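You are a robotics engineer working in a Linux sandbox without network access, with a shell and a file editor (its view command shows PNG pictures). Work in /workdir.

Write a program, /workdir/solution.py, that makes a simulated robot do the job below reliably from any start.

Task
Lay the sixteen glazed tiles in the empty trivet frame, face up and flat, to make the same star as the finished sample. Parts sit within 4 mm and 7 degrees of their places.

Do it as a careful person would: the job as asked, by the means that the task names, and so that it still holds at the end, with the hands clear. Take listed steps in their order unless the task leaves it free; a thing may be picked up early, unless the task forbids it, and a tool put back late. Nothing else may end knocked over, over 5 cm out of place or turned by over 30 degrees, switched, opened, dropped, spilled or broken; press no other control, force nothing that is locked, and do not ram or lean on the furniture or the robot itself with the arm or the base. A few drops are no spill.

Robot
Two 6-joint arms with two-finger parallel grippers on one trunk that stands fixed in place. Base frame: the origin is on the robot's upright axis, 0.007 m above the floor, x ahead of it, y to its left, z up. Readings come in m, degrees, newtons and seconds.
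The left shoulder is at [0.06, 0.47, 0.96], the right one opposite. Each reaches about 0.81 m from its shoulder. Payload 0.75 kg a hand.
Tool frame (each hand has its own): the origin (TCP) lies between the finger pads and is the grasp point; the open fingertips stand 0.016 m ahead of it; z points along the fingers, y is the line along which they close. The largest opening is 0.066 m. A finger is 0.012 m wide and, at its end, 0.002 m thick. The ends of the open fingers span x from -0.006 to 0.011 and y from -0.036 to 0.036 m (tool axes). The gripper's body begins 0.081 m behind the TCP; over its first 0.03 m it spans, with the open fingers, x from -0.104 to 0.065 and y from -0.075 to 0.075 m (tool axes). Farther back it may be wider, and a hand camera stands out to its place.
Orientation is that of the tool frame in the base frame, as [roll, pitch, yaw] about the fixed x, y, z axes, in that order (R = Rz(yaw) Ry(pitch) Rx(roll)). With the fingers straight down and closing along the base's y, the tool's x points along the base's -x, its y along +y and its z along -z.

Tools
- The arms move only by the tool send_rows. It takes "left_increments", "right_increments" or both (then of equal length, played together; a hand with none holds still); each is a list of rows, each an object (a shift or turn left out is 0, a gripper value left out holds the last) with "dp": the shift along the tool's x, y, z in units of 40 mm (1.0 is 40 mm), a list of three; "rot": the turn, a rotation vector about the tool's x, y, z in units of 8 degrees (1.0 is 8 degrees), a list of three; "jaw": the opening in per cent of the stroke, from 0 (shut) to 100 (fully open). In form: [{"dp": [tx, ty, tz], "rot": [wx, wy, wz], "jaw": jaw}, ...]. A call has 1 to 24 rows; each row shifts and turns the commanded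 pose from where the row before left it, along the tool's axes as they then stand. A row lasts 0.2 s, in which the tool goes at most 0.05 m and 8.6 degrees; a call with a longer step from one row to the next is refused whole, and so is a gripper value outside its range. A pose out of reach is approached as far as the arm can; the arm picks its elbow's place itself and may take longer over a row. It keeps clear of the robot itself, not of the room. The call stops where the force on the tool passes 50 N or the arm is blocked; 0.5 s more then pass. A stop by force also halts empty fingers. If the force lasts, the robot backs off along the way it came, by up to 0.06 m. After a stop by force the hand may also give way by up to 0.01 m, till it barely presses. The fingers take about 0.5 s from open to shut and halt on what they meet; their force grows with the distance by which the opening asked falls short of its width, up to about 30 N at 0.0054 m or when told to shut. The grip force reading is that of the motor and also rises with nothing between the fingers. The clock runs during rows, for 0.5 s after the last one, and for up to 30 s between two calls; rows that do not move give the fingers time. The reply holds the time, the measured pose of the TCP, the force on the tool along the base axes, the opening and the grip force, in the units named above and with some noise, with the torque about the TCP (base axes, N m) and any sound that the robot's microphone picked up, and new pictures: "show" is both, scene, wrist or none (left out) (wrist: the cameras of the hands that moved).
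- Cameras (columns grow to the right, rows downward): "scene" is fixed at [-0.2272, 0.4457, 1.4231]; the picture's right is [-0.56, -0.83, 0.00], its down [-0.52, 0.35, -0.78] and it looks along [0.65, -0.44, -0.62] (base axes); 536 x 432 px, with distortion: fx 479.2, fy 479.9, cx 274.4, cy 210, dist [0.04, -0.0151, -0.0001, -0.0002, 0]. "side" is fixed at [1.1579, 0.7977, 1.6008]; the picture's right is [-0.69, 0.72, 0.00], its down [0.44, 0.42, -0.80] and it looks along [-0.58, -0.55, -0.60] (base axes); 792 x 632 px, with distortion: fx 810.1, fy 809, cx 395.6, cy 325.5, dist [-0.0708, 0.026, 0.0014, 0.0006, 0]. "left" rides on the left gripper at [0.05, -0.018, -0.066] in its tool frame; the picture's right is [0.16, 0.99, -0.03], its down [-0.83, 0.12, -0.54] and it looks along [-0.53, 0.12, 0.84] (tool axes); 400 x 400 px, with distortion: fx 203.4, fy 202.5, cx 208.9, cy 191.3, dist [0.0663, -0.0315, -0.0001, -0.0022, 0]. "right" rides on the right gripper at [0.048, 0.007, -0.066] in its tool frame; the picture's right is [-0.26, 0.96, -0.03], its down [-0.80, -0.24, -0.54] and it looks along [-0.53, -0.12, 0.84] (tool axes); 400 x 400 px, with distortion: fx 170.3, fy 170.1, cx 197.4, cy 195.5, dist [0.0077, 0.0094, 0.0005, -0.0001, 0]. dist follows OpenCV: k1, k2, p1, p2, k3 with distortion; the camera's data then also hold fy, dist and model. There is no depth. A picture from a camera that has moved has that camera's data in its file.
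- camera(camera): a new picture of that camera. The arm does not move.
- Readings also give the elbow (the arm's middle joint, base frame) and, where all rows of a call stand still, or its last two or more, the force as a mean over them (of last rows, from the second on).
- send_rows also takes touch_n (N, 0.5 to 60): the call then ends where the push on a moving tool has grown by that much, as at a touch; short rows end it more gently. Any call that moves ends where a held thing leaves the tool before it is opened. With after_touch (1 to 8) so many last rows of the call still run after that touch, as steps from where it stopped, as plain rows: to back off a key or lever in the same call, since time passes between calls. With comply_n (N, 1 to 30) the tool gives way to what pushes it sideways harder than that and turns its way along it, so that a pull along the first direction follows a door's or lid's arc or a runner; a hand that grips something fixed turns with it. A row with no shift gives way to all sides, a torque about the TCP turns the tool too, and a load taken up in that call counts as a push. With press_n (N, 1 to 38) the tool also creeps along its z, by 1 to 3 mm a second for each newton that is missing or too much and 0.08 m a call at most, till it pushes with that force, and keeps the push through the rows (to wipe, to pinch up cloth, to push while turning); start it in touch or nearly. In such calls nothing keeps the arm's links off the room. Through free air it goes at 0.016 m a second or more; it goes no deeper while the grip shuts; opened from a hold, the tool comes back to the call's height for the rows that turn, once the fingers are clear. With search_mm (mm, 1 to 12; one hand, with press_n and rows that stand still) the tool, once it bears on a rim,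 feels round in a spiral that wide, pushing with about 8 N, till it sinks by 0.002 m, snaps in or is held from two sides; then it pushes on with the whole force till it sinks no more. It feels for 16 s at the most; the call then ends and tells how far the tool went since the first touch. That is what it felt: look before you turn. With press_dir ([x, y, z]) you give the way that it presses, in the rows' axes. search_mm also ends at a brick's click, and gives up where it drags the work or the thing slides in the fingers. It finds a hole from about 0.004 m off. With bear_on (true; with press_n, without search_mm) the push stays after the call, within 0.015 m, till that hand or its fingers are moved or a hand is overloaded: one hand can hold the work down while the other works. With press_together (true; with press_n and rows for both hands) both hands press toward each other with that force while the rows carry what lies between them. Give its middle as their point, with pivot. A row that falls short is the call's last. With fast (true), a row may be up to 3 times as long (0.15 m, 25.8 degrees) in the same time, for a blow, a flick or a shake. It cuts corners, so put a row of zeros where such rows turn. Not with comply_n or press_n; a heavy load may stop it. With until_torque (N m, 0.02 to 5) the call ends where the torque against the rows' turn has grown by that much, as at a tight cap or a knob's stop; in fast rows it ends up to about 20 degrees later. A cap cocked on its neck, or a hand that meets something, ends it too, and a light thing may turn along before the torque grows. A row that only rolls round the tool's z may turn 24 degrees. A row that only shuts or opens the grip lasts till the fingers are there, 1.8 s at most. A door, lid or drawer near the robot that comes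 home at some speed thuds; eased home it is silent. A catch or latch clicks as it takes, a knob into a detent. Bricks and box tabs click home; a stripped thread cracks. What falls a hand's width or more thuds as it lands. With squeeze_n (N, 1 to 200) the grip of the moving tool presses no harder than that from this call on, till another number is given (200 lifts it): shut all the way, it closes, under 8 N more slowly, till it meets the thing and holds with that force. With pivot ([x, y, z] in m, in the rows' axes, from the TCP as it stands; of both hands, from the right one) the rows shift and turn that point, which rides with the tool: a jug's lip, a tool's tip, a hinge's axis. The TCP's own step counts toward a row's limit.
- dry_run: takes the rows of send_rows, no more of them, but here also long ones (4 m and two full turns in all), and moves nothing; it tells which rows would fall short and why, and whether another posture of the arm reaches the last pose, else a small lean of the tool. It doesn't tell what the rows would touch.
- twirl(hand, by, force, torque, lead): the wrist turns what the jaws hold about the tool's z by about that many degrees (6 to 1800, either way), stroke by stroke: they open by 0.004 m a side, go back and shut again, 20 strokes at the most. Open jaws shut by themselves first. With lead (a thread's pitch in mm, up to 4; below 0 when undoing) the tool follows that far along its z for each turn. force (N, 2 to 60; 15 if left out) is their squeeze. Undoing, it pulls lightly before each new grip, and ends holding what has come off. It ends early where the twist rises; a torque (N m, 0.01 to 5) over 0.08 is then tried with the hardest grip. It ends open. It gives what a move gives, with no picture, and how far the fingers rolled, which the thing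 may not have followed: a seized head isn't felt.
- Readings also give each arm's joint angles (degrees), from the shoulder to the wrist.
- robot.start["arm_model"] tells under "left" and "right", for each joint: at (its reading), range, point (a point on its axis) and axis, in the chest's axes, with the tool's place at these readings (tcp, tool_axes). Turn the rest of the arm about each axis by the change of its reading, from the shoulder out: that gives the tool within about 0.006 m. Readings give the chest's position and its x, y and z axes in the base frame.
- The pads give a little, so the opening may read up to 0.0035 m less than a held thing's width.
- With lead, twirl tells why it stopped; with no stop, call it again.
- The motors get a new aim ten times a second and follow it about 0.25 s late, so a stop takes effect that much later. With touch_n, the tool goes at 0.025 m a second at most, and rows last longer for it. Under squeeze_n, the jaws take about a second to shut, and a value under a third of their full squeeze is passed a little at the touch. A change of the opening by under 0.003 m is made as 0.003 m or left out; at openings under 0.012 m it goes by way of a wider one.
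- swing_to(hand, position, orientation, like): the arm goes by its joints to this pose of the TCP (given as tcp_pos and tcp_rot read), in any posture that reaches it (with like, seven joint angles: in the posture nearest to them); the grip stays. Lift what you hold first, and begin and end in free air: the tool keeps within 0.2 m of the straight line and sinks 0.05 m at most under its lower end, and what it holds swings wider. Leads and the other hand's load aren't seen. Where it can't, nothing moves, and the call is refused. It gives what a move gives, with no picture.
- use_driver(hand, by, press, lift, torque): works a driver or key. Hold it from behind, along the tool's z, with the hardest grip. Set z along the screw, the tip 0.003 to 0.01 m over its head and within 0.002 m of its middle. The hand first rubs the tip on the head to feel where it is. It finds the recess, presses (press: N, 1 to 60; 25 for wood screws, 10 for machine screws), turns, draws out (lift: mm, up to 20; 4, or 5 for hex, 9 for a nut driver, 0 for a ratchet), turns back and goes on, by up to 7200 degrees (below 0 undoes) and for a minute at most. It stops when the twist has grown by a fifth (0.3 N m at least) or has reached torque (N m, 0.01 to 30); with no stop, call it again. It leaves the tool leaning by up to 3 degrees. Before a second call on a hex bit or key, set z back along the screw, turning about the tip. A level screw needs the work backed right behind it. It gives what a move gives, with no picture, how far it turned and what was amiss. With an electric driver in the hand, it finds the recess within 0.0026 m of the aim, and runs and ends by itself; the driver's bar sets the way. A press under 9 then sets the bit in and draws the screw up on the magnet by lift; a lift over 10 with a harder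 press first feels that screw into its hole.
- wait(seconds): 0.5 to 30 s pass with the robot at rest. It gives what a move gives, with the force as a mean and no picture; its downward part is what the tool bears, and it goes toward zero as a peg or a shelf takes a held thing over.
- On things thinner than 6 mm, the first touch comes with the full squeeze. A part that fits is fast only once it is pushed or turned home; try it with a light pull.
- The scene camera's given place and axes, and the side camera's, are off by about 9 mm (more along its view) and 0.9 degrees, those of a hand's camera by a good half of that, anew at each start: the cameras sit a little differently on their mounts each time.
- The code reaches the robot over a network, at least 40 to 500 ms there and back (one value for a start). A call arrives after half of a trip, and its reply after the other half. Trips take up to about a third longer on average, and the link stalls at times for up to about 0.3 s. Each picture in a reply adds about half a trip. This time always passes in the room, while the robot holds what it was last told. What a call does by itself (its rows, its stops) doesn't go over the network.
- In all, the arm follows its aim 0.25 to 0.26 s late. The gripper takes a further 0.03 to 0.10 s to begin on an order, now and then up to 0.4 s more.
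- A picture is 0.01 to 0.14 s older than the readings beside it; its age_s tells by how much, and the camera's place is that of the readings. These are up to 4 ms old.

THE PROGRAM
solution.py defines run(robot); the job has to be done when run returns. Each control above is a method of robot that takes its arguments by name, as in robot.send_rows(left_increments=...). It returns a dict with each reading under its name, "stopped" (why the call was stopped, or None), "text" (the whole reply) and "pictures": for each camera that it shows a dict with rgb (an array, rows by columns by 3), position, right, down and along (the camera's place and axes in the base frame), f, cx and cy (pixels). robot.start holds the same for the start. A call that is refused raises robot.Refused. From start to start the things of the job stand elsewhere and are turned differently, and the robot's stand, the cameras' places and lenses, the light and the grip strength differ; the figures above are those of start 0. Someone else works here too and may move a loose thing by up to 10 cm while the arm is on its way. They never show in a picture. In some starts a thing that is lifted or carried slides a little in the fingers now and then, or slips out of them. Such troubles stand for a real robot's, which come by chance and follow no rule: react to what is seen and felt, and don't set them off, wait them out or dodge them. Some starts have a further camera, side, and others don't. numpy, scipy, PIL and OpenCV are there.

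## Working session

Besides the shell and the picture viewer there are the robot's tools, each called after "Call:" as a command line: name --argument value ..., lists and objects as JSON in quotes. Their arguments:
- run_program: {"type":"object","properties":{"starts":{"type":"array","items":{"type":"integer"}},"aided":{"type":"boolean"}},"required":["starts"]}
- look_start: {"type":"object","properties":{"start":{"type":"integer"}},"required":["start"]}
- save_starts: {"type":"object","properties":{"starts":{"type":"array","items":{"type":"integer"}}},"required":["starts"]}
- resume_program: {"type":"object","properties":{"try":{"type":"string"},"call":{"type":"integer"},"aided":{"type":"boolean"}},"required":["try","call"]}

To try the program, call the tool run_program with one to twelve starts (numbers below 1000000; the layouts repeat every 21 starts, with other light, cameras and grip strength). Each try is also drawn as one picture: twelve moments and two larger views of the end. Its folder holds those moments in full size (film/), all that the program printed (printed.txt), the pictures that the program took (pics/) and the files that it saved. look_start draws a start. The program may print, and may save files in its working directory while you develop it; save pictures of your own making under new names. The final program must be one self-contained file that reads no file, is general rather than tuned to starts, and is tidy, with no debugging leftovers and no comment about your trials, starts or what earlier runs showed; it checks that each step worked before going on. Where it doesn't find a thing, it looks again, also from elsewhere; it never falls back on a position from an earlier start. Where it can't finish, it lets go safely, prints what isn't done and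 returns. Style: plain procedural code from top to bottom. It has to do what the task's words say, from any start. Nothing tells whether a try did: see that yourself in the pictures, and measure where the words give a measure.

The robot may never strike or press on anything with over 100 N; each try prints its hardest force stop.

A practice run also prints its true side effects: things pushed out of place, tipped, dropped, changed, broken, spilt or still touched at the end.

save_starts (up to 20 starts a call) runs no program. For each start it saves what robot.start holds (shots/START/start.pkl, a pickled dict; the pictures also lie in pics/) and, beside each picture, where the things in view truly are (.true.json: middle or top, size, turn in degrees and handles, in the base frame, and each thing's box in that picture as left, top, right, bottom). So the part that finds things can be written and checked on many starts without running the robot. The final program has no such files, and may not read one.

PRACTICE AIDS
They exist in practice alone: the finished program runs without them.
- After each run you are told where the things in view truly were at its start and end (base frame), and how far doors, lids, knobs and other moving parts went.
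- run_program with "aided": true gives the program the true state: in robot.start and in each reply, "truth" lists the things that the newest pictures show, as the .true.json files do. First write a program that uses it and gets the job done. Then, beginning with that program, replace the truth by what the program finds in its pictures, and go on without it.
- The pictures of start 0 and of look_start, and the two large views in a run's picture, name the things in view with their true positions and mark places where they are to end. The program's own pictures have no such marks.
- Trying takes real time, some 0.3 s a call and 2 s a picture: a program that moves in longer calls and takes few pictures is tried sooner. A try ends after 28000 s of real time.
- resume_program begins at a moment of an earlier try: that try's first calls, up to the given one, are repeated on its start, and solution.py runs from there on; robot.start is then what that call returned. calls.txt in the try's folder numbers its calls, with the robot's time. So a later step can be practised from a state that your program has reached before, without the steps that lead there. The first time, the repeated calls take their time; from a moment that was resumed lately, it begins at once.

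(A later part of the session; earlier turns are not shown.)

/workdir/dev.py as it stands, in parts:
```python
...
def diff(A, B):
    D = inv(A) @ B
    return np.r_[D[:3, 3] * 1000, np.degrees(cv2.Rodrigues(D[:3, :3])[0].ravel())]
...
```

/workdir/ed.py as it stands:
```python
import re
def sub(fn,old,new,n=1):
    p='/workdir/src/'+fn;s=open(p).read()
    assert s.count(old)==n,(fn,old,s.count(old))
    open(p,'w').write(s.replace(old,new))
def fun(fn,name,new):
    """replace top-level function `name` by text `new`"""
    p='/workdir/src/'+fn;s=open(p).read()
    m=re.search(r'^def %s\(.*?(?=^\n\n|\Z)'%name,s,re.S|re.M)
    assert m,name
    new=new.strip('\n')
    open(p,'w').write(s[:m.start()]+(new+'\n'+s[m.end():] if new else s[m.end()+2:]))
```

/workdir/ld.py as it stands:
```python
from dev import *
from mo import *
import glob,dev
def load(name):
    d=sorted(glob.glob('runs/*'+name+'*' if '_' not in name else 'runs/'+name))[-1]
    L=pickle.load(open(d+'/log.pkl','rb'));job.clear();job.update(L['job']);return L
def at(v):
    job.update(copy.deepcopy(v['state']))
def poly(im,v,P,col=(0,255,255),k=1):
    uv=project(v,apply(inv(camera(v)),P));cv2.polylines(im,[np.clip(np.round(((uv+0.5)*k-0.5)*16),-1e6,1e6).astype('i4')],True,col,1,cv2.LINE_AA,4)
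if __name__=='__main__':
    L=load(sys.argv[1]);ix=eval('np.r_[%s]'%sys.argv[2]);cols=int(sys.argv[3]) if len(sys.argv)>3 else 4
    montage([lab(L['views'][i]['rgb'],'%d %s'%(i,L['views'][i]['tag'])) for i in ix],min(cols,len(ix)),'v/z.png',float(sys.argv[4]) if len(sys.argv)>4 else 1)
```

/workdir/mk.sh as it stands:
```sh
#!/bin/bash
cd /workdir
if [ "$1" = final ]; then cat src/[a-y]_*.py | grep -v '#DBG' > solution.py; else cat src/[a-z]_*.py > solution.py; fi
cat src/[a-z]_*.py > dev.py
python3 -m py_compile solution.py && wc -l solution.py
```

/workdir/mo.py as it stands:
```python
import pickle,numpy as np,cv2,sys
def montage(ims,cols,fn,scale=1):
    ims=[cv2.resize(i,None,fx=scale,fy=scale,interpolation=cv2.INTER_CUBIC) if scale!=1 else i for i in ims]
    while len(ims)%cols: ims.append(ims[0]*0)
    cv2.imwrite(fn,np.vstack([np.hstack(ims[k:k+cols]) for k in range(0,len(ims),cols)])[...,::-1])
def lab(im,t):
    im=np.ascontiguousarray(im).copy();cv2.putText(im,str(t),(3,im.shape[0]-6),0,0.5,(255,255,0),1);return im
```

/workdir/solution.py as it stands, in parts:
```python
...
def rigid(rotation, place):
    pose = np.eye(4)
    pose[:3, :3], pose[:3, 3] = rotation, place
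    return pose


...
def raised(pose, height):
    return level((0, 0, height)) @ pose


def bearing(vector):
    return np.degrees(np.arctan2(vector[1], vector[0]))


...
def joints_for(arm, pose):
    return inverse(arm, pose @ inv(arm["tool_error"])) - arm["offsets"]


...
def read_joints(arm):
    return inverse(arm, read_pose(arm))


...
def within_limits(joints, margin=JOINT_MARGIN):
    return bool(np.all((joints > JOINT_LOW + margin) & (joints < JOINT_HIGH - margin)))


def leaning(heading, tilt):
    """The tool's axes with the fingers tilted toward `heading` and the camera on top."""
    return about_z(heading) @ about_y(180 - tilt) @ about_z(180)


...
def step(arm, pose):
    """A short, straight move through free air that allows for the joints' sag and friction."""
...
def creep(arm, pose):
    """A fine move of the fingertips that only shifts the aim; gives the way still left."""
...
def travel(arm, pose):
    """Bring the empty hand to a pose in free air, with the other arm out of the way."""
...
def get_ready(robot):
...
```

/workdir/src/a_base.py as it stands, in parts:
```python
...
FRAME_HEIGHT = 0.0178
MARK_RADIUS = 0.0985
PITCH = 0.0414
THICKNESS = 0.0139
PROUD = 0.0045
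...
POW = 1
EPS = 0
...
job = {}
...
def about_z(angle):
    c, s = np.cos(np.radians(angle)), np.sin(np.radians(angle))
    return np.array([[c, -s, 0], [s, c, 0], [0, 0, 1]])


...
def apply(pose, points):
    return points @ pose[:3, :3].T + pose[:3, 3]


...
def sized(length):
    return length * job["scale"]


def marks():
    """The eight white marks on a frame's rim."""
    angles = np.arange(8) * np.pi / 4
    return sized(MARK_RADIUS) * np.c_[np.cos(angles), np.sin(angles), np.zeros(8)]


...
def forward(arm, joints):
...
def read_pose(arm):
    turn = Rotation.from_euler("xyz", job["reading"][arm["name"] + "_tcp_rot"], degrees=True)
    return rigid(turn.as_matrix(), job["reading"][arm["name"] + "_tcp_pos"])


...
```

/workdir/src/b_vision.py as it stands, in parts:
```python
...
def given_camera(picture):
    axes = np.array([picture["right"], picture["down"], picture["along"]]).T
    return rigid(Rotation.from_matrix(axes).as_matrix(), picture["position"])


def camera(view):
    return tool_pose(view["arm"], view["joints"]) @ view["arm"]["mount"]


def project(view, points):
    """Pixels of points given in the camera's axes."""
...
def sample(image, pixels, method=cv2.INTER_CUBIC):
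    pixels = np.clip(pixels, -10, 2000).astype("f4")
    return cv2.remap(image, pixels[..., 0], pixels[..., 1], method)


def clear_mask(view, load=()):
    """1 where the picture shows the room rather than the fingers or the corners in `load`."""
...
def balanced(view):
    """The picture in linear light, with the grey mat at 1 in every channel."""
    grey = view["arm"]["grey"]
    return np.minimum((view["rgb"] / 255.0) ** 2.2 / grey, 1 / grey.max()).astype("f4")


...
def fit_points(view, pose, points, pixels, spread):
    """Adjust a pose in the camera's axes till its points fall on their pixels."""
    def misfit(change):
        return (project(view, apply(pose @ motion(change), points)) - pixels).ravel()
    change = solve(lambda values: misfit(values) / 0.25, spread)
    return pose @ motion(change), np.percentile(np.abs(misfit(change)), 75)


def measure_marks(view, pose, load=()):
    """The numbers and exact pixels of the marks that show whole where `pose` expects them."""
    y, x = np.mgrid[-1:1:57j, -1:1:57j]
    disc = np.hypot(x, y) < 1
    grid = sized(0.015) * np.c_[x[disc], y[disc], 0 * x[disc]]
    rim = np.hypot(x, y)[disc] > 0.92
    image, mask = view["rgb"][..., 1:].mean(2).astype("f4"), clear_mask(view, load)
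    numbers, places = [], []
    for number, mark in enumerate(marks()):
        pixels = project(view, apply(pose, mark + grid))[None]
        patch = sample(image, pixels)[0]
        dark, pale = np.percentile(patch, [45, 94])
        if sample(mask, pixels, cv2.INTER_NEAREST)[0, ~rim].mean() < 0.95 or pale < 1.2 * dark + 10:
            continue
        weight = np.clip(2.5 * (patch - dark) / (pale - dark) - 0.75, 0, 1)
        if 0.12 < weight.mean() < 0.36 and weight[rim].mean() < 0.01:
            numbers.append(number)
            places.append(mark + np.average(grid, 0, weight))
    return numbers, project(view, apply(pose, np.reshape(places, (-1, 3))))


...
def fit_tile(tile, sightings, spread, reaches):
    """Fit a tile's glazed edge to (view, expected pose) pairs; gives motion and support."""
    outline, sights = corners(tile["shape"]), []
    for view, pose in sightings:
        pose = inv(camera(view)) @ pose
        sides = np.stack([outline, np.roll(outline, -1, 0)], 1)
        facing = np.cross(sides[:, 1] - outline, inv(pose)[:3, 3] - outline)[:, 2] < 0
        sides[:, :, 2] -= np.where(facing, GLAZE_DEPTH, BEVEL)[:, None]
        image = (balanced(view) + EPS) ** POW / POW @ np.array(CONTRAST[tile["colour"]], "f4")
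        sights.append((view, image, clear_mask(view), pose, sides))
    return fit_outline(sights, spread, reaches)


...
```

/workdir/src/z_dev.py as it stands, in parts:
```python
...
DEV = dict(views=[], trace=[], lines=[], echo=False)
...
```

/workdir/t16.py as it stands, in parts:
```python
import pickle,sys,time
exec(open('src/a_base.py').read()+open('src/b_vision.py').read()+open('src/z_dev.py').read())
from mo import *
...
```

View /workdir/v/z.png

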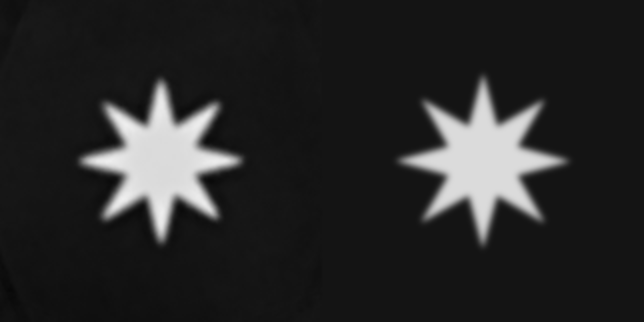

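```bash
cd /workdir && cat > /tmp/e.py <<'E'
from ed import *
sub('a_base.py','POW = 1\nEPS = 0\n','')
sub('a_base.py','MARK_RADIUS = 0.0985\n','MARK_RADIUS = 0.0985\nMARK_STAR = (0.0086, 0.0037)\n')
sub('b_vision.py','(balanced(view) + EPS) ** POW / POW @','np.log(balanced(view) + 0.1) @')
fun('b_vision.py','measure_marks','''
def star_image():
    """A mark as seen from straight above, with half a millimetre to the pixel."""
    points = [about_z(22.5 * k)[:2, 0] * MARK_STAR[k % 2] / 0.0005 + 34 for k in range(16)]
    image = cv2.fillPoly(np.zeros((69, 69), "u1"), [np.rint(np.array(points) * 16).astype("i4")],
                         255, cv2.LINE_AA, 4).astype("f4")
    return cv2.GaussianBlur(image + image[::-1, ::-1], (0, 0), 1)


def measure_marks(view, pose, load=()):
    """The numbers and exact pixels of the marks that show near where `pose` expects them."""
    y, x = sized(0.0005) * np.mgrid[-22:23, -22:23]
    image, mask = np.log(view["rgb"][..., 1:].mean(2) + 60).astype("f4"), clear_mask(view, load)
    numbers, places, star = [], [], star_image()
    for number, place in enumerate(marks()):
        for _ in range(2):
            pixels = project(view, apply(pose, place + np.dstack([x, y, 0 * x])))
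            seen = sample(mask, pixels, cv2.INTER_NEAREST) * (np.hypot(x, y) < 0.0105)
            if seen[np.hypot(x, y) < 0.007].mean() < 0.45:
                break
            scores = cv2.matchTemplate(star, sample(image, pixels), cv2.TM_CCOEFF_NORMED, mask=seen)
            scores = np.nan_to_num(scores, posinf=0, neginf=0)
            _, best, _, (u, v) = cv2.minMaxLoc(scores[1:-1, 1:-1])
            before, _, after = np.c_[scores[v + 1, u:u + 3], scores[v:v + 3, u + 1]]
            nudge = (before - after) / np.minimum(before - 2 * best + after, -1e-3) / 2
            place[:2] -= sized(0.0005) * (np.clip(nudge, -1, 1) + [u - 11, v - 11])
        else:
            job.setdefault("scores", []).append(best)  #DBG
            if best > 0.8:
                numbers.append(number)
                places.append(place)
    return numbers, project(view, apply(pose, np.reshape(places, (-1, 3))))
''')
E
python3 - <<'E'
import sys;sys.path.insert(0,'/workdir');exec(open('/tmp/e.py').read())
E
./mk.sh; cat > t23.py <<'E'
from ld import *
L=load('010');V=L['views'];at(V[22]);F=job['frame'].copy();t=time.time()
for i,v in enumerate(V):
    if v['tag']=='pick': continue
    pose=inv(camera(v))@F;job['scores']=[];n,px=measure_marks(v,pose)
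    if not n: print(i,np.array(job['scores']));continue
    pose,e=fit_points(v,pose,marks()[n],px,(0.005, 0.005, 0.0008, 0.2, 0.2, .4))
    print(i,v['arm']['name'][0],len(n),'%.2f'%e,diff(F,camera(v)@pose),np.sort(job['scores'])[:4])
print(time.time()-t)
E
python3 t23.py
```

```text
1090 solution.py
0 l 8 0.05 [-0.41  0.88  0.11  0.04 -0.02 -0.02] [0.93 0.94 0.95 0.95]
1 l 8 0.04 [-0.11  0.04  0.07  0.   -0.01 -0.01] [0.95 0.95 0.95 0.96]
2 l 7 0.05 [ 0.01 -0.01  0.08  0.07  0.05  0.01] [0.95 0.96 0.96 0.96]
3 l 8 0.06 [-0.04  0.07 -0.03  0.   -0.06 -0.02] [0.95 0.96 0.96 0.97]
4 l 7 0.06 [ 0.59  0.14  0.62 -0.01 -0.04  0.07] [0.95 0.96 0.96 0.96]
5 l 6 0.04 [ 0.06 -0.29  0.15  0.06 -0.   -0.06] [0.97 0.97 0.97 0.97]
6 l 5 0.05 [-0.17 -0.2  -0.09 -0.01  0.02  0.  ] [0.94 0.96 0.96 0.96]
7 l 6 0.03 [ 0.11  0.23 -0.05  0.03 -0.   -0.14] [0.95 0.96 0.97 0.98]
8 l 6 0.05 [ 0.29  0.09 -0.04 -0.01  0.04 -0.02] [0.96 0.96 0.97 0.97]
9 l 5 0.05 [-0.28  0.33  0.55 -0.03 -0.01 -0.06] [0.95 0.96 0.97 0.97]
10 l 3 0.05 [-0.23 -0.09  0.12 -0.01  0.02 -0.05] [0.96 0.97 0.97]
11 r 7 0.08 [-0.25  0.27 -0.03 -0.03 -0.04  0.03] [0.95 0.95 0.96 0.97]
12 r 7 0.14 [ 0.02 -0.    0.21 -0.21 -0.04 -0.1 ] [0.93 0.96 0.96 0.96]
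13 r 5 0.17 [-0.2  -0.22 -0.05 -0.13 -0.12  0.08] [0.95 0.96 0.96 0.97]
14 r 7 0.10 [ 0.11  0.14  0.12 -0.11 -0.11 -0.02] [0.96 0.96 0.97 0.97]
15 r 7 0.09 [-0.06  0.1  -0.07 -0.14 -0.09 -0.02] [0.95 0.96 0.96 0.97]
16 r 6 0.10 [-0.1   0.29 -0.03 -0.16 -0.13 -0.06] [0.93 0.94 0.96 0.97]
17 r 7 0.08 [ 0.17 -0.19 -0.18 -0.11 -0.14 -0.03] [0.96 0.96 0.96 0.97]
18 r 5 0.06 [-0.06  0.28 -0.24 -0.11 -0.08 -0.03] [0.96 0.96 0.97 0.97]
19 r 4 0.06 [-1.39  0.88  0.33 -0.04 -0.05  0.18] [0.96 0.97 0.97 0.98]
20 r 3 0.09 [-0.08 -0.06 -0.22 -0.04 -0.04  0.01] [0.95 0.96 0.96]
21 l 8 0.08 [-0.49 -0.02  0.59  0.02  0.    0.05] [0.92 0.94 0.94 0.95]
25 r 4 0.10 [-0.25 -0.4  -0.5  -0.24 -0.11 -0.01] [0.91 0.94 0.96 0.96]
26 r 1 0.00 [-0.23 -0.24 -0.01  0.    0.   -0.  ] [0.91]
27 r 4 0.10 [-0.01  0.09 -0.24 -0.16 -0.1   0.01] [0.93 0.95 0.96 0.97]
30 l 4 0.10 [ 0.4  -0.05 -0.16  0.06  0.04 -0.03] [0.57 0.93 0.95 0.96]
31 l 3 0.04 [ 0.16 -0.26 -0.06 -0.01 -0.01 -0.03] [0.92 0.93 0.94]
32 l 6 0.05 [ 0.37 -0.01  0.12  0.07 -0.05 -0.06] [0.95 0.96 0.97 0.97]
35 r 2 0.04 [-0.69 -0.15  0.39 -0.04 -0.    0.23] [0.9  0.91]
36 r 2 0.03 [ 0.26 -0.37  0.57 -0.06 -0.01 -0.07] [0.89 0.9 ]
37 r 2 0.03 [ 0.51 -0.04  0.35 -0.04 -0.01 -0.07] [0.91 0.93]
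40 l 2 0.01 [-0.23  0.08 -0.08 -0.01  0.01 -0.08] [0.85 0.92]
41 l 2 0.02 [-0.13 -0.18  0.1   0.01  0.01 -0.12] [0.9  0.95]
42 l 3 0.04 [ 0.25 -0.17 -0.14  0.01 -0.01 -0.02] [0.94 0.97 0.97]
45 r 2 0.05 [-0.61 -0.45 -0.58 -0.03 -0.05 -0.06] [0.86 0.91]
46 r 2 0.04 [-0.29 -0.51 -0.61 -0.04 -0.05 -0.13] [0.88 0.9 ]
47 r 2 0.06 [ 0.08 -0.12 -0.48 -0.03 -0.04 -0.11] [0.91 0.92]
50 l 4 0.04 [-0.34  0.15 -0.11  0.08  0.01 -0.03] [0.67 0.92 0.92 0.96]
51 l 3 0.07 [-0.09 -0.16 -0.01  0.14 -0.02 -0.06] [0.28 0.91 0.96 0.97]
52 l 4 0.05 [ 0.08 -0.24  0.1   0.06 -0.02 -0.09] [0.94 0.94 0.97 0.98]
55 l 3 0.04 [-0.37 -0.32  0.11  0.04 -0.02 -0.11] [0.93 0.94 0.95]
56 l 2 0.01 [ 0.02 -0.12  0.18  0.02  0.01 -0.06] [0.93 0.94]
57 l 3 0.02 [-0.05 -0.11  0.06  0.01  0.01 -0.11] [0.94 0.95 0.96]
60 r 2 0.01 [-1.24  0.92  0.06  0.    0.01  0.06] [0.91 0.93]
61 r 2 0.02 [-0.39 -0.5  -0.31  0.01 -0.03 -0.11] [0.9  0.91]
62 r 2 0.03 [-0.48 -0.06 -0.31  0.01 -0.03 -0.08] [0.94 0.94]
65 r 2 0.02 [-0.19 -0.93 -0.41 -0.01 -0.02 -0.07] [0.91 0.95]
66 r 1 0.00 [ 0.05 -0.88  0.02 -0.   -0.    0.  ] [0.92]
67 r 3 0.10 [ 0.09 -0.33 -0.27 -0.1  -0.05 -0.12] [0.93 0.96 0.96]
70 r 2 0.01 [ 0.45 -0.25  0.23 -0.01  0.   -0.15] [0.92 0.95]
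71 r 1 0.00 [ 0.83 -1.16  0.02 -0.   -0.   -0.  ] [0.92]
72 r 3 0.12 [ 0.87 -0.05 -0.22 -0.09 -0.09 -0.09] [0.94 0.95 0.96]
75 r 2 0.08 [-0.52 -0.45 -0.87 -0.07 -0.07 -0.09] [0.93 0.94]
76 r 2 0.05 [-0.38 -0.36 -0.81 -0.06 -0.07 -0.05] [0.93 0.94]
77 r 3 0.15 [-0.05 -0.08 -0.3   0.   -0.08 -0.09] [0.92 0.95 0.95]
80 l 3 0.06 [-1.12 -0.4  -0.14  0.04  0.   -0.05] [0.89 0.93 0.95]
81 l 2 0.01 [ 0.23 -0.03 -0.13  0.01 -0.02  0.06] [0.94 0.96]
82 l 4 0.03 [ 0.03 -0.29  0.14  0.03 -0.04  0.  ] [0.93 0.95 0.95 0.97]
85 r 5 0.12 [-0.37 -0.02 -0.08 -0.36 -0.24 -0.11] [0.47 0.91 0.92 0.93]
86 r 4 1.24 [ 0.29  0.36 -0.05  0.15 -0.33 -0.05] [0.38 0.89 0.92 0.92]
87 r 5 0.12 [ 0.13  0.3  -0.22 -0.23 -0.31 -0.05] [0.82 0.93 0.93 0.94]
90 l 6 0.07 [ 0.23  0.19 -0.25  0.    0.02 -0.05] [0.91 0.92 0.93 0.95]
91 l 6 0.13 [ 0.   -0.17  0.08  0.04 -0.05 -0.07] [0.91 0.92 0.92 0.95]
92 l 6 0.07 [ 0.01 -0.05  0.02  0.07 -0.04 -0.06] [0.93 0.94 0.94 0.95]
95 l 2 0.02 [-1.27 -0.41  0.18  0.01  0.01 -0.24] [0.93 0.96]
96 l 2 0.01 [-0.76  0.74  0.35  0.02  0.01 -0.03] [0.92 0.97]
97 l 3 0.05 [ 1.14 -0.69 -0.44  0.04 -0.05 -0.54] [0.94 0.96 0.97]
100 l 3 0.04 [ 1.81 -1.11  0.15 -0.03  0.05 -0.45] [0.95 0.95 0.96]
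101 l 3 0.09 [ 1.19 -0.1  -0.29  0.03 -0.02 -0.37] [0.94 0.94 0.95]
102 l 5 0.09 [ 0.94 -0.76 -0.06  0.09  0.02 -0.65] [0.94 0.94 0.95 0.97]
103 l 7 0.06 [ 1.67 -1.05  0.24  0.04 -0.04 -0.5 ] [0.95 0.96 0.97 0.97]
1.500864028930664
```

```bash
cd /workdir && cat > t24.py <<'E'
from ld import *
L=load('010');V=L['views'];job['reading']=L['start']
M={a['name']:inv(read_pose(a))@given_camera(L['start']['pictures'][a['name']]) for a in job['arms']}
for i in [0,4,19,25,26,27,35,36,37,60,61,62,65,66,67,70,71,72,80,81,82,95,96]:
    v=V[i];print(i,((given_camera(v)-forward(v['arm'],v['joints'])@M[v['arm']['name']])[:3,3]*1000),v.get('age_s'))
E
python3 t24.py; sed -n 455,475p runs/010_start7/calls.txt | cut -c1-150; head -50 exp/e7.py; grep -l send_rows exp/*
```

```text
0 [-0.01  0.3   0.21] 0.043
4 [-0.24  0.02 -0.55] 0.025
19 [ 0.22 -0.89 -0.25] 0.049
25 [0.21 0.28 0.22] 0.037
26 [-0.03  0.2   0.21] 0.03
27 [ 0.12 -0.14 -0.2 ] 0.035
35 [ 1.1  -0.23  0.03] 0.045
36 [ 0.29  0.14 -0.15] 0.025
37 [-0.25 -0.19 -0.16] 0.03
60 [ 1.14 -1.04 -0.4 ] 0.022
61 [-0.13  0.15 -0.13] 0.039
62 [ 0.2  -0.01 -0.05] 0.033
65 [ 0.36  0.23 -0.13] 0.032
66 [-0.01 -0.01 -0.05] 0.035
67 [-0.09 -0.25  0.1 ] 0.04
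70 [ 0.59 -0.52 -0.58] 0.044
71 [-0.17  0.18 -0.35] 0.046
72 [-0.22 -0.43  0.09] 0.035
80 [1.47 1.32 0.13] 0.043
81 [-0.27  0.31  0.14] 0.018
82 [0.22 0.39 0.13] 0.023
95 [ 1.67  1.29 -0.05] 0.033
96 [0.19 0.01 0.07] 0.028
455 419.0 s swing_to
456 419.9 s swing_to
457 420.1 s camera
458 421.0 s swing_to
459 421.8 s swing_to
460 422.7 s swing_to
461 423.5 s swing_to
462 424.3 s swing_to
463 425.1 s swing_to
464 426.0 s swing_to
465 426.8 s swing_to
466 427.6 s swing_to
467 428.4 s swing_to
468 428.5 s camera
469 429.6 s send_rows
470 430.4 s swing_to
471 431.3 s swing_to
472 431.4 s camera
473 432.7 s swing_to
474 433.7 s swing_to
475 434.6 s swing_to
def run(robot):
    get_ready(robot);rng=np.random.default_rng(0)
    for arm in job['arms']:
        n=0
        while n<14:
            p=np.array([rng.uniform(.4,.56),rng.uniform(-.07,.07),.83]);hd=bearing(p-arm['shoulder'])+(1 if n<7 else -1)*rng.uniform(10,60)
            P=rigid(leaning(hd,rng.uniform(12,36)),p)
            if not within_limits(joints_for(arm,P)): continue
            n+=1
            travel(arm,raised(P,.03));step(arm,raised(P,.014))
            settle(arm,P,.0004);a=miss(arm,read_joints(arm),P)
            b=creep(arm,raised(P,-.003));c=creep(arm,raised(P,-.007))
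            dbg(a*1000,b*1000,c*1000,diff(P,tool_now(arm))[3:]);DEV.setdefault('E',[]).append(np.r_[a,b,c]*1000)
    print(np.sqrt(np.mean(np.square(DEV['E']),0)),[a['lag'] for a in job['arms']])
exp/base.py
exp/e3.py
```

```bash
cd /workdir && cat exp/e3.py | tail -30; cat > exp/e8.py <<'E'
def run(robot):
    get_ready(robot);rng=np.random.default_rng(0);R=DEV['R']=[]
    def rec(tag): R.append((tag,job['reading']['clock'],read_pose(arm),read_joints(arm),arm['aim'].copy()))
    def waits(n):
        for _ in range(n): job['reading']=robot.wait(seconds=.5);rec('w')
    for arm in job['arms']:
        n=0
        while n<5:
            p=np.array([rng.uniform(.4,.56),rng.uniform(-.07,.07),.83]);hd=bearing(p-arm['shoulder'])+rng.uniform(10,60)
            P=rigid(leaning(hd,rng.uniform(12,36)),p)
            if not within_limits(joints_for(arm,P)): continue
            n+=1
            travel(arm,raised(P,.03));rec('travel');waits(3)
            step(arm,raised(P,.014));rec('step');waits(3)
            for h in (.010,.007,.004):
                creep(arm,raised(P,h));rec('creep');waits(2)
            for k in range(6):
                d=read_pose(arm)[:3,:3].T@[0,0,-.002]/.04
                job['reading']=robot.send_rows(**{arm['name']+'_increments':[{'dp':d.tolist()}]});rec('row');waits(1)
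E
cat > xp.sh <<'E'
#!/bin/bash
cd /workdir; cat src/[a-e]_*.py exp/$1.py src/z_dev.py > solution.py
E
chmod +x xp.sh; ./xp.sh e8
```

```text
def main(robot):
    h='left'
    move('right',mk(ori(0,0,False),[0.33,-0.35,1.03]),tag='park')
    swing(h,mk(ori(-25,28),[0.48,0.03,0.92]))
    move(h,mk(ori(-25,28),[0.49,0.02,0.86]),still=2)
    q=ik(h,S['cmd'][h])
    dead=np.array([.2,1.5,0,.7,.1,.3,.2]);one=np.array([1,1,0,-1,1,1,1])
    for st,n in [(0.03,22),(0.08,12),(0.3,5)]:
        for s in (-1,1):
            q=q+s*dead*one
            for i in range(n):
                q=q+s*st*one;move(h,fk(h,q),tag='s%.2f'%(s*st),still=1)
    rng=np.random.default_rng(0);q0=q.copy()
    for mode in ['lin2','lin8','exp']:
        for k in range(6):
            q=q0-one*(3+rng.uniform(0,1,7));move(h,fk(h,q),tag='back',step=.01)
            fr={'lin2':np.linspace(0,1,3)[1:],'lin8':np.linspace(0,1,9)[1:],'exp':1-(1-np.linspace(0,1,15)[1:])**2.5}[mode]
            rows=[];C=S['cmd'][h]
            for f in fr:
                T=fk(h,q+(q0-q)*f);M=np.linalg.inv(C)@T;C=T
                rows.append({'dp':list(map(float,M[:3,3]/.04)),'rot':list(map(float,np.degrees(Rot.from_matrix(M[:3,:3]).as_rotvec())/8))})
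            r=robot.send_rows(left_increments=rows);S['cmd'][h]=T;rec(mode,h,r)
            if k<2: move(h,T,tag='rest',still=2)
```

Call:
run_program --starts '[11]' --aided true

```text
start 11: the program ran to its end; ended at 368 s after 320 calls; force stops 0; side effects: none; picture: runs/013_start11/film.png
truly, at the start (base frame, m): empty trivet frame middle [0.545, 0.024, 0.763], turned -51.0 degrees; green square tile middle [0.669, 0.303, 0.761], turned -20.0 degrees; red square tile middle [0.508, 0.287, 0.761], turned 124.0 degrees; green square tile middle [0.413, 0.218, 0.761], turned -38.0 degrees; yellow square tile middle [0.613, 0.285, 0.761], turned -31.0 degrees; green square tile middle [0.674, -0.128, 0.761], turned -88.0 degrees; red square tile middle [0.503, -0.216, 0.761], turned 126.0 degrees; green square tile middle [0.435, -0.21, 0.761], turned 106.0 degrees; yellow square tile middle [0.602, -0.123, 0.761], turned 167.0 degrees; blue diamond tile middle [0.523, 0.217, 0.761], turned -39.0 degrees; white diamond tile middle [0.58, -0.253, 0.761], turned -82.0 degrees; blue diamond tile middle [0.668, 0.204, 0.761], turned -97.0 degrees; white diamond tile middle [0.529, -0.124, 0.761], turned 178.0 degrees; blue diamond tile middle [0.432, 0.314, 0.761], turned 74.0 degrees; white diamond tile middle [0.598, 0.218, 0.761], turned -145.0 degrees; blue diamond tile middle [0.661, -0.217, 0.761], turned 0.0 degrees
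truly, at the end (base frame, m): empty trivet frame middle [0.545, 0.024, 0.763], turned -51.0 degrees; green square tile middle [0.669, 0.303, 0.761], turned -20.0 degrees; red square tile middle [0.508, 0.287, 0.761], turned 124.0 degrees; green square tile middle [0.413, 0.218, 0.761], turned -38.0 degrees; yellow square tile middle [0.613, 0.285, 0.761], turned -31.0 degrees; green square tile middle [0.674, -0.128, 0.761], turned -88.0 degrees; red square tile middle [0.503, -0.216, 0.761], turned 126.0 degrees; green square tile middle [0.435, -0.21, 0.761], turned 106.0 degrees; yellow square tile middle [0.602, -0.123, 0.761], turned 167.0 degrees; blue diamond tile middle [0.523, 0.217, 0.761], turned -39.0 degrees; white diamond tile middle [0.58, -0.253, 0.761], turned -82.0 degrees; blue diamond tile middle [0.668, 0.204, 0.761], turned -97.0 degrees; white diamond tile middle [0.529, -0.124, 0.761], turned 178.0 degrees; blue diamond tile middle [0.432, 0.314, 0.761], turned 74.0 degrees; white diamond tile middle [0.598, 0.218, 0.761], turned -145.0 degrees; blue diamond tile middle [0.661, -0.217, 0.761], turned 0.0 degrees
real 256 s, cpu 1 s, 0 views
```

```bash
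cd /workdir && cat > t25.py <<'E'
from ld import *
L=load('013');R=L['R'];D={}
for i,r in enumerate(R):
    if r[0]!='w':
        k=1;o=[r[2][:3,3]-R[i-1][2][:3,3]]
        while i+k<len(R) and R[i+k][0]=='w': o.append(R[i+k][2][:3,3]-R[i+k-1][2][:3,3]);k+=1
        D.setdefault(r[0],[]).append(np.ravel(o)*1000)
for k,v in D.items(): print(k,'rms',np.sqrt(np.mean(np.square(v),0)));print(np.array(v)[:(5 if k!='row' else 24)])
E
python3 t25.py
```

```text
travel rms [80.96 73.17 36.18  2.51  1.82  0.25  0.03  0.03  0.03  0.    0.    0.  ]
[[  64.6  100.8   38.3    0.9   -0.6   -0.1    0.     0.     0.     0.     0.     0. ]
 [ -43.8    3.7   36.5   -0.2    0.     0.2    0.     0.     0.     0.     0.     0. ]
 [ -93.1 -117.    34.2    6.3    3.4    0.     0.     0.     0.     0.     0.     0. ]
 [ 107.6   80.1   34.    -3.5   -3.5    0.4    0.     0.     0.     0.     0.     0. ]
 [ -89.6    7.7   37.6   -0.3    0.3   -0.4    0.     0.     0.     0.     0.     0. ]]
step rms [ 1.27  1.74 15.83  0.22  0.36  1.09  0.    0.    0.    0.    0.    0.  ]
[[  0.2  -0.2 -15.8  -0.2   0.   -0.8   0.    0.    0.    0.    0.    0. ]
 [ -0.8   0.  -16.8   0.1  -0.1  -0.9   0.    0.    0.    0.    0.    0. ]
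 [  1.    1.7 -16.2   0.2   0.1  -0.3   0.    0.    0.    0.    0.    0. ]
 [ -1.   -1.5 -15.5  -0.4   0.6  -2.1   0.    0.    0.    0.    0.    0. ]
 [  2.5   1.7 -15.8   0.1  -0.1  -0.2   0.    0.    0.    0.    0.    0. ]]
creep rms [0.62 0.69 3.24 0.23 0.21 0.65 0.03 0.   0.  ]
[[ 0.1  0.4 -1.8 -0.3  0.3 -1.3  0.   0.   0. ]
 [ 0.2  0.2 -5.1  0.  -0.1  0.   0.   0.   0. ]
 [ 0.1 -0.3 -1.3  0.   0.   0.   0.   0.   0. ]
 [ 0.9  1.6 -4.7  0.4  0.4 -0.4  0.   0.   0. ]
 [-1.1 -1.1 -1.9 -0.1 -0.2  0.1  0.   0.   0. ]]
row rms [0.43 0.5  1.99 0.08 0.08 0.26]
[[ 0.5 -0.3 -2.3  0.  -0.1  0. ]
 [ 0.5 -0.7  0.3  0.1  0.   0. ]
 [ 0.4 -0.4  0.1  0.   0.   0. ]
 [ 0.6 -0.8 -1.4  0.   0.   0. ]
 [-0.3  0.4 -3.5  0.   0.   0. ]
 [-0.2  0.4 -2.1  0.   0.   0. ]
 [ 0.   0.  -1.8  0.   0.   0. ]
 [-0.1  0.2 -2.1  0.1  0.   0. ]
 [ 0.6 -0.6  0.2  0.  -0.1  0. ]
 [ 0.7 -0.7 -1.6  0.   0.   0. ]
 [ 0.5 -0.7 -0.9  0.   0.1 -0.5]
 [ 0.2 -0.1 -1.2  0.   0.1 -0.1]
 [ 0.6  1.1 -2.9  0.  -0.1  0.1]
 [-0.2 -0.3 -2.   0.   0.   0. ]
 [ 0.7 -0.8  0.4  0.1  0.   0. ]
 [ 0.  -0.1 -1.   0.   0.  -0.3]
 [ 0.  -0.2 -1.2  0.   0.   0. ]
 [ 0.  -0.4 -1.8  0.1  0.2 -1.4]
 [-0.4  0.4 -2.   0.   0.   0. ]
 [ 0.8 -0.2 -0.6  0.1  0.  -0.1]
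 [-1.   0.9 -4.2  0.   0.  -0.1]
 [-0.2 -0.1 -2.1  0.   0.1  0. ]
 [-0.1  0.1 -1.9  0.   0.   0. ]
 [ 0.3 -0.6 -0.5  0.  -0.1  0. ]]
```

```bash
cd /workdir && cat > t25.py <<'E'
from ld import *
L=load('013');R=L['R'];D={}
prev=None
for i,r in enumerate(R[:175]):
    if r[0] in('travel','step','creep'):
        s=R[i+2][3]
        print(r[0][:5],(s-R[i-1][3]) if r[0]!='travel' else np.sign(s-R[i-1][3]),r[4]-s,s-r[3],'%.2f'%(r[1]-R[i-1][1]))
E
python3 t25.py; grep -n "still\|wait" exp/e[4-6].py | head
```

```text
trave [ 1.  1. -1. -1.  1. -1.] [-0.17 -0.26 -1.12  0.13 -0.01 -0.48] [-0.05  0.21 -0.37  0.13  0.04 -0.18] -352.30
step [ 0.03  1.4   0.58 -0.6  -1.59  0.99] [-0.04 -0.48 -0.1  -0.27 -0.31  0.02] [ 0.03 -0.04  0.27 -0.15 -0.29  0.11] 1.00
creep [-0.03  0.28  0.    0.    0.    0.07] [-0.19 -0.36 -0.77 -0.12 -0.15 -0.4 ] [ 0.03  0.06  0.14 -0.14 -0.09  0.17] 1.00
creep [-0.04  0.56 -0.14  0.02 -0.21 -0.08] [-0.15 -0.37 -0.92 -0.24 -0.18 -0.17] [ 0.01  0.02 -0.04  0.    0.02 -0.  ] 0.90
creep [ 0.01  0.28 -0.31  0.05  0.18 -0.03] [-0.17 -0.36 -0.88 -0.29 -0.37 -0.14] [0. 0. 0. 0. 0. 0.] 1.00
trave [-1. -1. -1.  1.  1. -1.] [-0.14 -2.34 -0.66  0.05  0.2   0.13] [-0.06 -0.02 -0.03  0.24  0.06 -0.14] 1.40
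step [ 0.05  0.97  1.56 -0.11 -2.36  0.89] [-0.01 -0.44 -0.1  -0.35 -0.2   0.03] [-0.    0.08  0.02  0.01 -0.12 -0.09] 2.00
creep [-0.26  0.22  0.56  0.06 -0.74 -0.05] [-0.03 -0.46 -0.09 -0.42 -0.26 -0.06] [-0.06  0.02  0.04  0.   -0.07 -0.05] 1.00
creep [ 0.19  0.37 -0.38 -0.05  0.26  0.2 ] [ 0.18 -0.35 -0.9  -0.38  0.25  0.01] [ 0.02  0.02 -0.05 -0.    0.04  0.02] 1.00
creep [-0.07  0.56 -0.48 -0.02  0.14 -0.05] [-0.09 -0.48 -0.69 -0.32 -0.1  -0.25] [-0.02  0.02 -0.04  0.    0.01 -0.03] 1.00
trave [ 1. -1.  1. -1. -1.  1.] [ 0.01 -0.54 -0.51 -0.46 -0.4   0.06] [-0.62  0.05 -0.03 -0.2  -0.13  0.09] 2.20
step [-0.17  0.91  1.49 -0.58 -2.17  0.81] [-0.12 -0.36 -0.25 -0.39 -0.18  0.26] [-0.02  0.02  0.02 -0.   -0.04 -0.  ] 1.00
creep [-0.17  0.48 -0.07  0.01 -0.34 -0.1 ] [-0.06 -0.5  -0.08 -0.48 -0.29  0.46] [-0.04  0.01  0.02  0.13 -0.04 -0.18] 1.00
creep [ 0.18  0.27 -0.1  -0.11  0.14  0.27] [ 0.17 -0.35 -1.06 -0.33  0.34  0.3 ] [ 0.   -0.02  0.04  0.02 -0.06 -0.09] 0.90
creep [-0.04  0.47 -0.59 -0.03 -0.    0.02] [-0.15 -0.43 -0.69 -0.24  0.05 -0.02] [-0.01  0.01 -0.02  0.01  0.01 -0.02] 1.00
trave [-1.  1. -1.  1.  1. -1.] [-0.01 -0.55 -0.61  0.1   0.   -0.29] [ 0.43  0.08 -0.26  0.09  0.24 -0.05] 2.30
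step [ 0.21  0.45  2.54 -0.51 -2.93  0.91] [ 0.07 -0.37 -0.65 -0.03  0.09 -0.09] [ 0.12 -0.16  0.79 -0.51 -0.54  0.09] 1.00
creep [ 0.03  0.15  0.15 -0.03 -0.11 -0.07] [-0.16 -0.3  -1.07 -0.03  0.15 -0.23] [ 0.02 -0.01  0.12 -0.08 -0.02  0.07] 1.00
creep [-0.06  0.68 -0.76  0.09 -0.02 -0.11] [-0.13 -0.49 -0.71 -0.12  0.06 -0.12] [-0.02 -0.06  0.09  0.06 -0.12 -0.03] 1.00
creep [ 0.02 -0.12  0.64 -0.06 -0.66  0.09] [-0.19 -0.61 -0.11 -0.16 -0.24  0.07] [ 0.    0.01  0.01 -0.   -0.01  0.  ] 1.00
trave [ 1. -1.  1.  1. -1. -1.] [-0.1  -2.19 -0.01  0.08 -0.36 -0.22] [-0.02 -0.01  0.08  0.08 -0.   -0.05] 2.50
step [-0.28  1.31  0.87 -0.52 -2.17  0.79] [-0.15 -0.43  0.04 -0.26 -0.31  0.06] [ 0.02  0.    0.06 -0.11 -0.12  0.1 ] 2.00
creep [ 0.05  0.31  0.24 -0.24 -0.42  0.4 ] [-0.19 -0.45  0.19 -0.17 -0.54 -0.1 ] [ 0.02 -0.04  0.1  -0.11 -0.12  0.1 ] 1.00
creep [-0.06  0.14  0.51 -0.04 -0.71  0.11] [-0.12 -0.32 -0.13 -0.23 -0.26 -0.04] [0. 0. 0. 0. 0. 0.] 0.90
creep [ 0.11  0.62 -0.65 -0.08  0.42  0.14] [ 0.13 -0.45 -0.62 -0.12  0.04 -0.01] [ 0.01  0.02 -0.06  0.01  0.04 -0.  ] 1.00
trave [-1.  1. -1.  1.  1.  1.] [-0.12 -0.4  -0.74  0.17 -0.02  0.13] [ 0.02  0.03 -0.11 -0.05 -0.12 -0.04] 10.00
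step [-0.28  1.04  1.36  0.56 -1.87 -0.78] [-0.17 -0.5  -0.1   0.25 -0.31 -0.11] [-0.07  0.06 -0.04  0.07  0.05 -0.  ] 1.00
creep [ 0.01  0.25  0.08  0.03 -0.49  0.01] [ 0.11 -0.56  0.15  0.21 -0.4   0.03] [0. 0. 0. 0. 0. 0.] 0.90
creep [ 0.02  0.16  0.71 -0.01 -0.67 -0.09] [ 0.11 -0.64 -0.09  0.29 -0.27 -0.02] [ 0.01  0.08  0.42  0.02 -0.23 -0.02] 1.00
creep [-0.03  0.07 -0.14  0.07  0.15 -0.04] [ 0.16 -0.39 -0.53  0.18 -0.17  0.12] [0. 0. 0. 0. 0. 0.] 1.00
trave [ 1.  1. -1. -1. -1.  1.] [ 0.   -0.57 -0.57  0.02 -0.22  0.06] [-0.21 -0.   -0.04 -0.36 -0.01  0.37] 2.20
exp/e4.py:5:    move(h,mk(ori(-25,28),[0.49,0.02,0.86]),still=2)
exp/e4.py:10:    for i in range(8): move(h,T,still=8,tag='zero')
exp/e4.py:11:    for i in range(5): rec('wait',h,robot.wait(seconds=2))
exp/e4.py:13:        shift(h,[0,0,0.002],still=8,tag='up');shift(h,[0,0,-0.002],still=8,tag='down')
exp/e4.py:14:    for i in range(12): shift(h,[0.00014,-0.00014,0],still=8,tag='rad')
exp/e4.py:15:    for i in range(5): swing(h,T);rec('wait',h,robot.wait(seconds=2))
exp/e4.py:17:        shift(h,[0,0,0.002],still=8,tag='upT',touch_n=30);shift(h,[0,0,-0.002],still=8,tag='downT',touch_n=30)
exp/e5.py:9:    rec('wait',h,robot.wait(seconds=1))
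exp/e5.py:15:        st([0.002,0.001,.04],'up');st([0,0,-.032],'dn');st([0,0,-.008],'dn8');rec('wait',h,robot.wait(seconds=.5))
```

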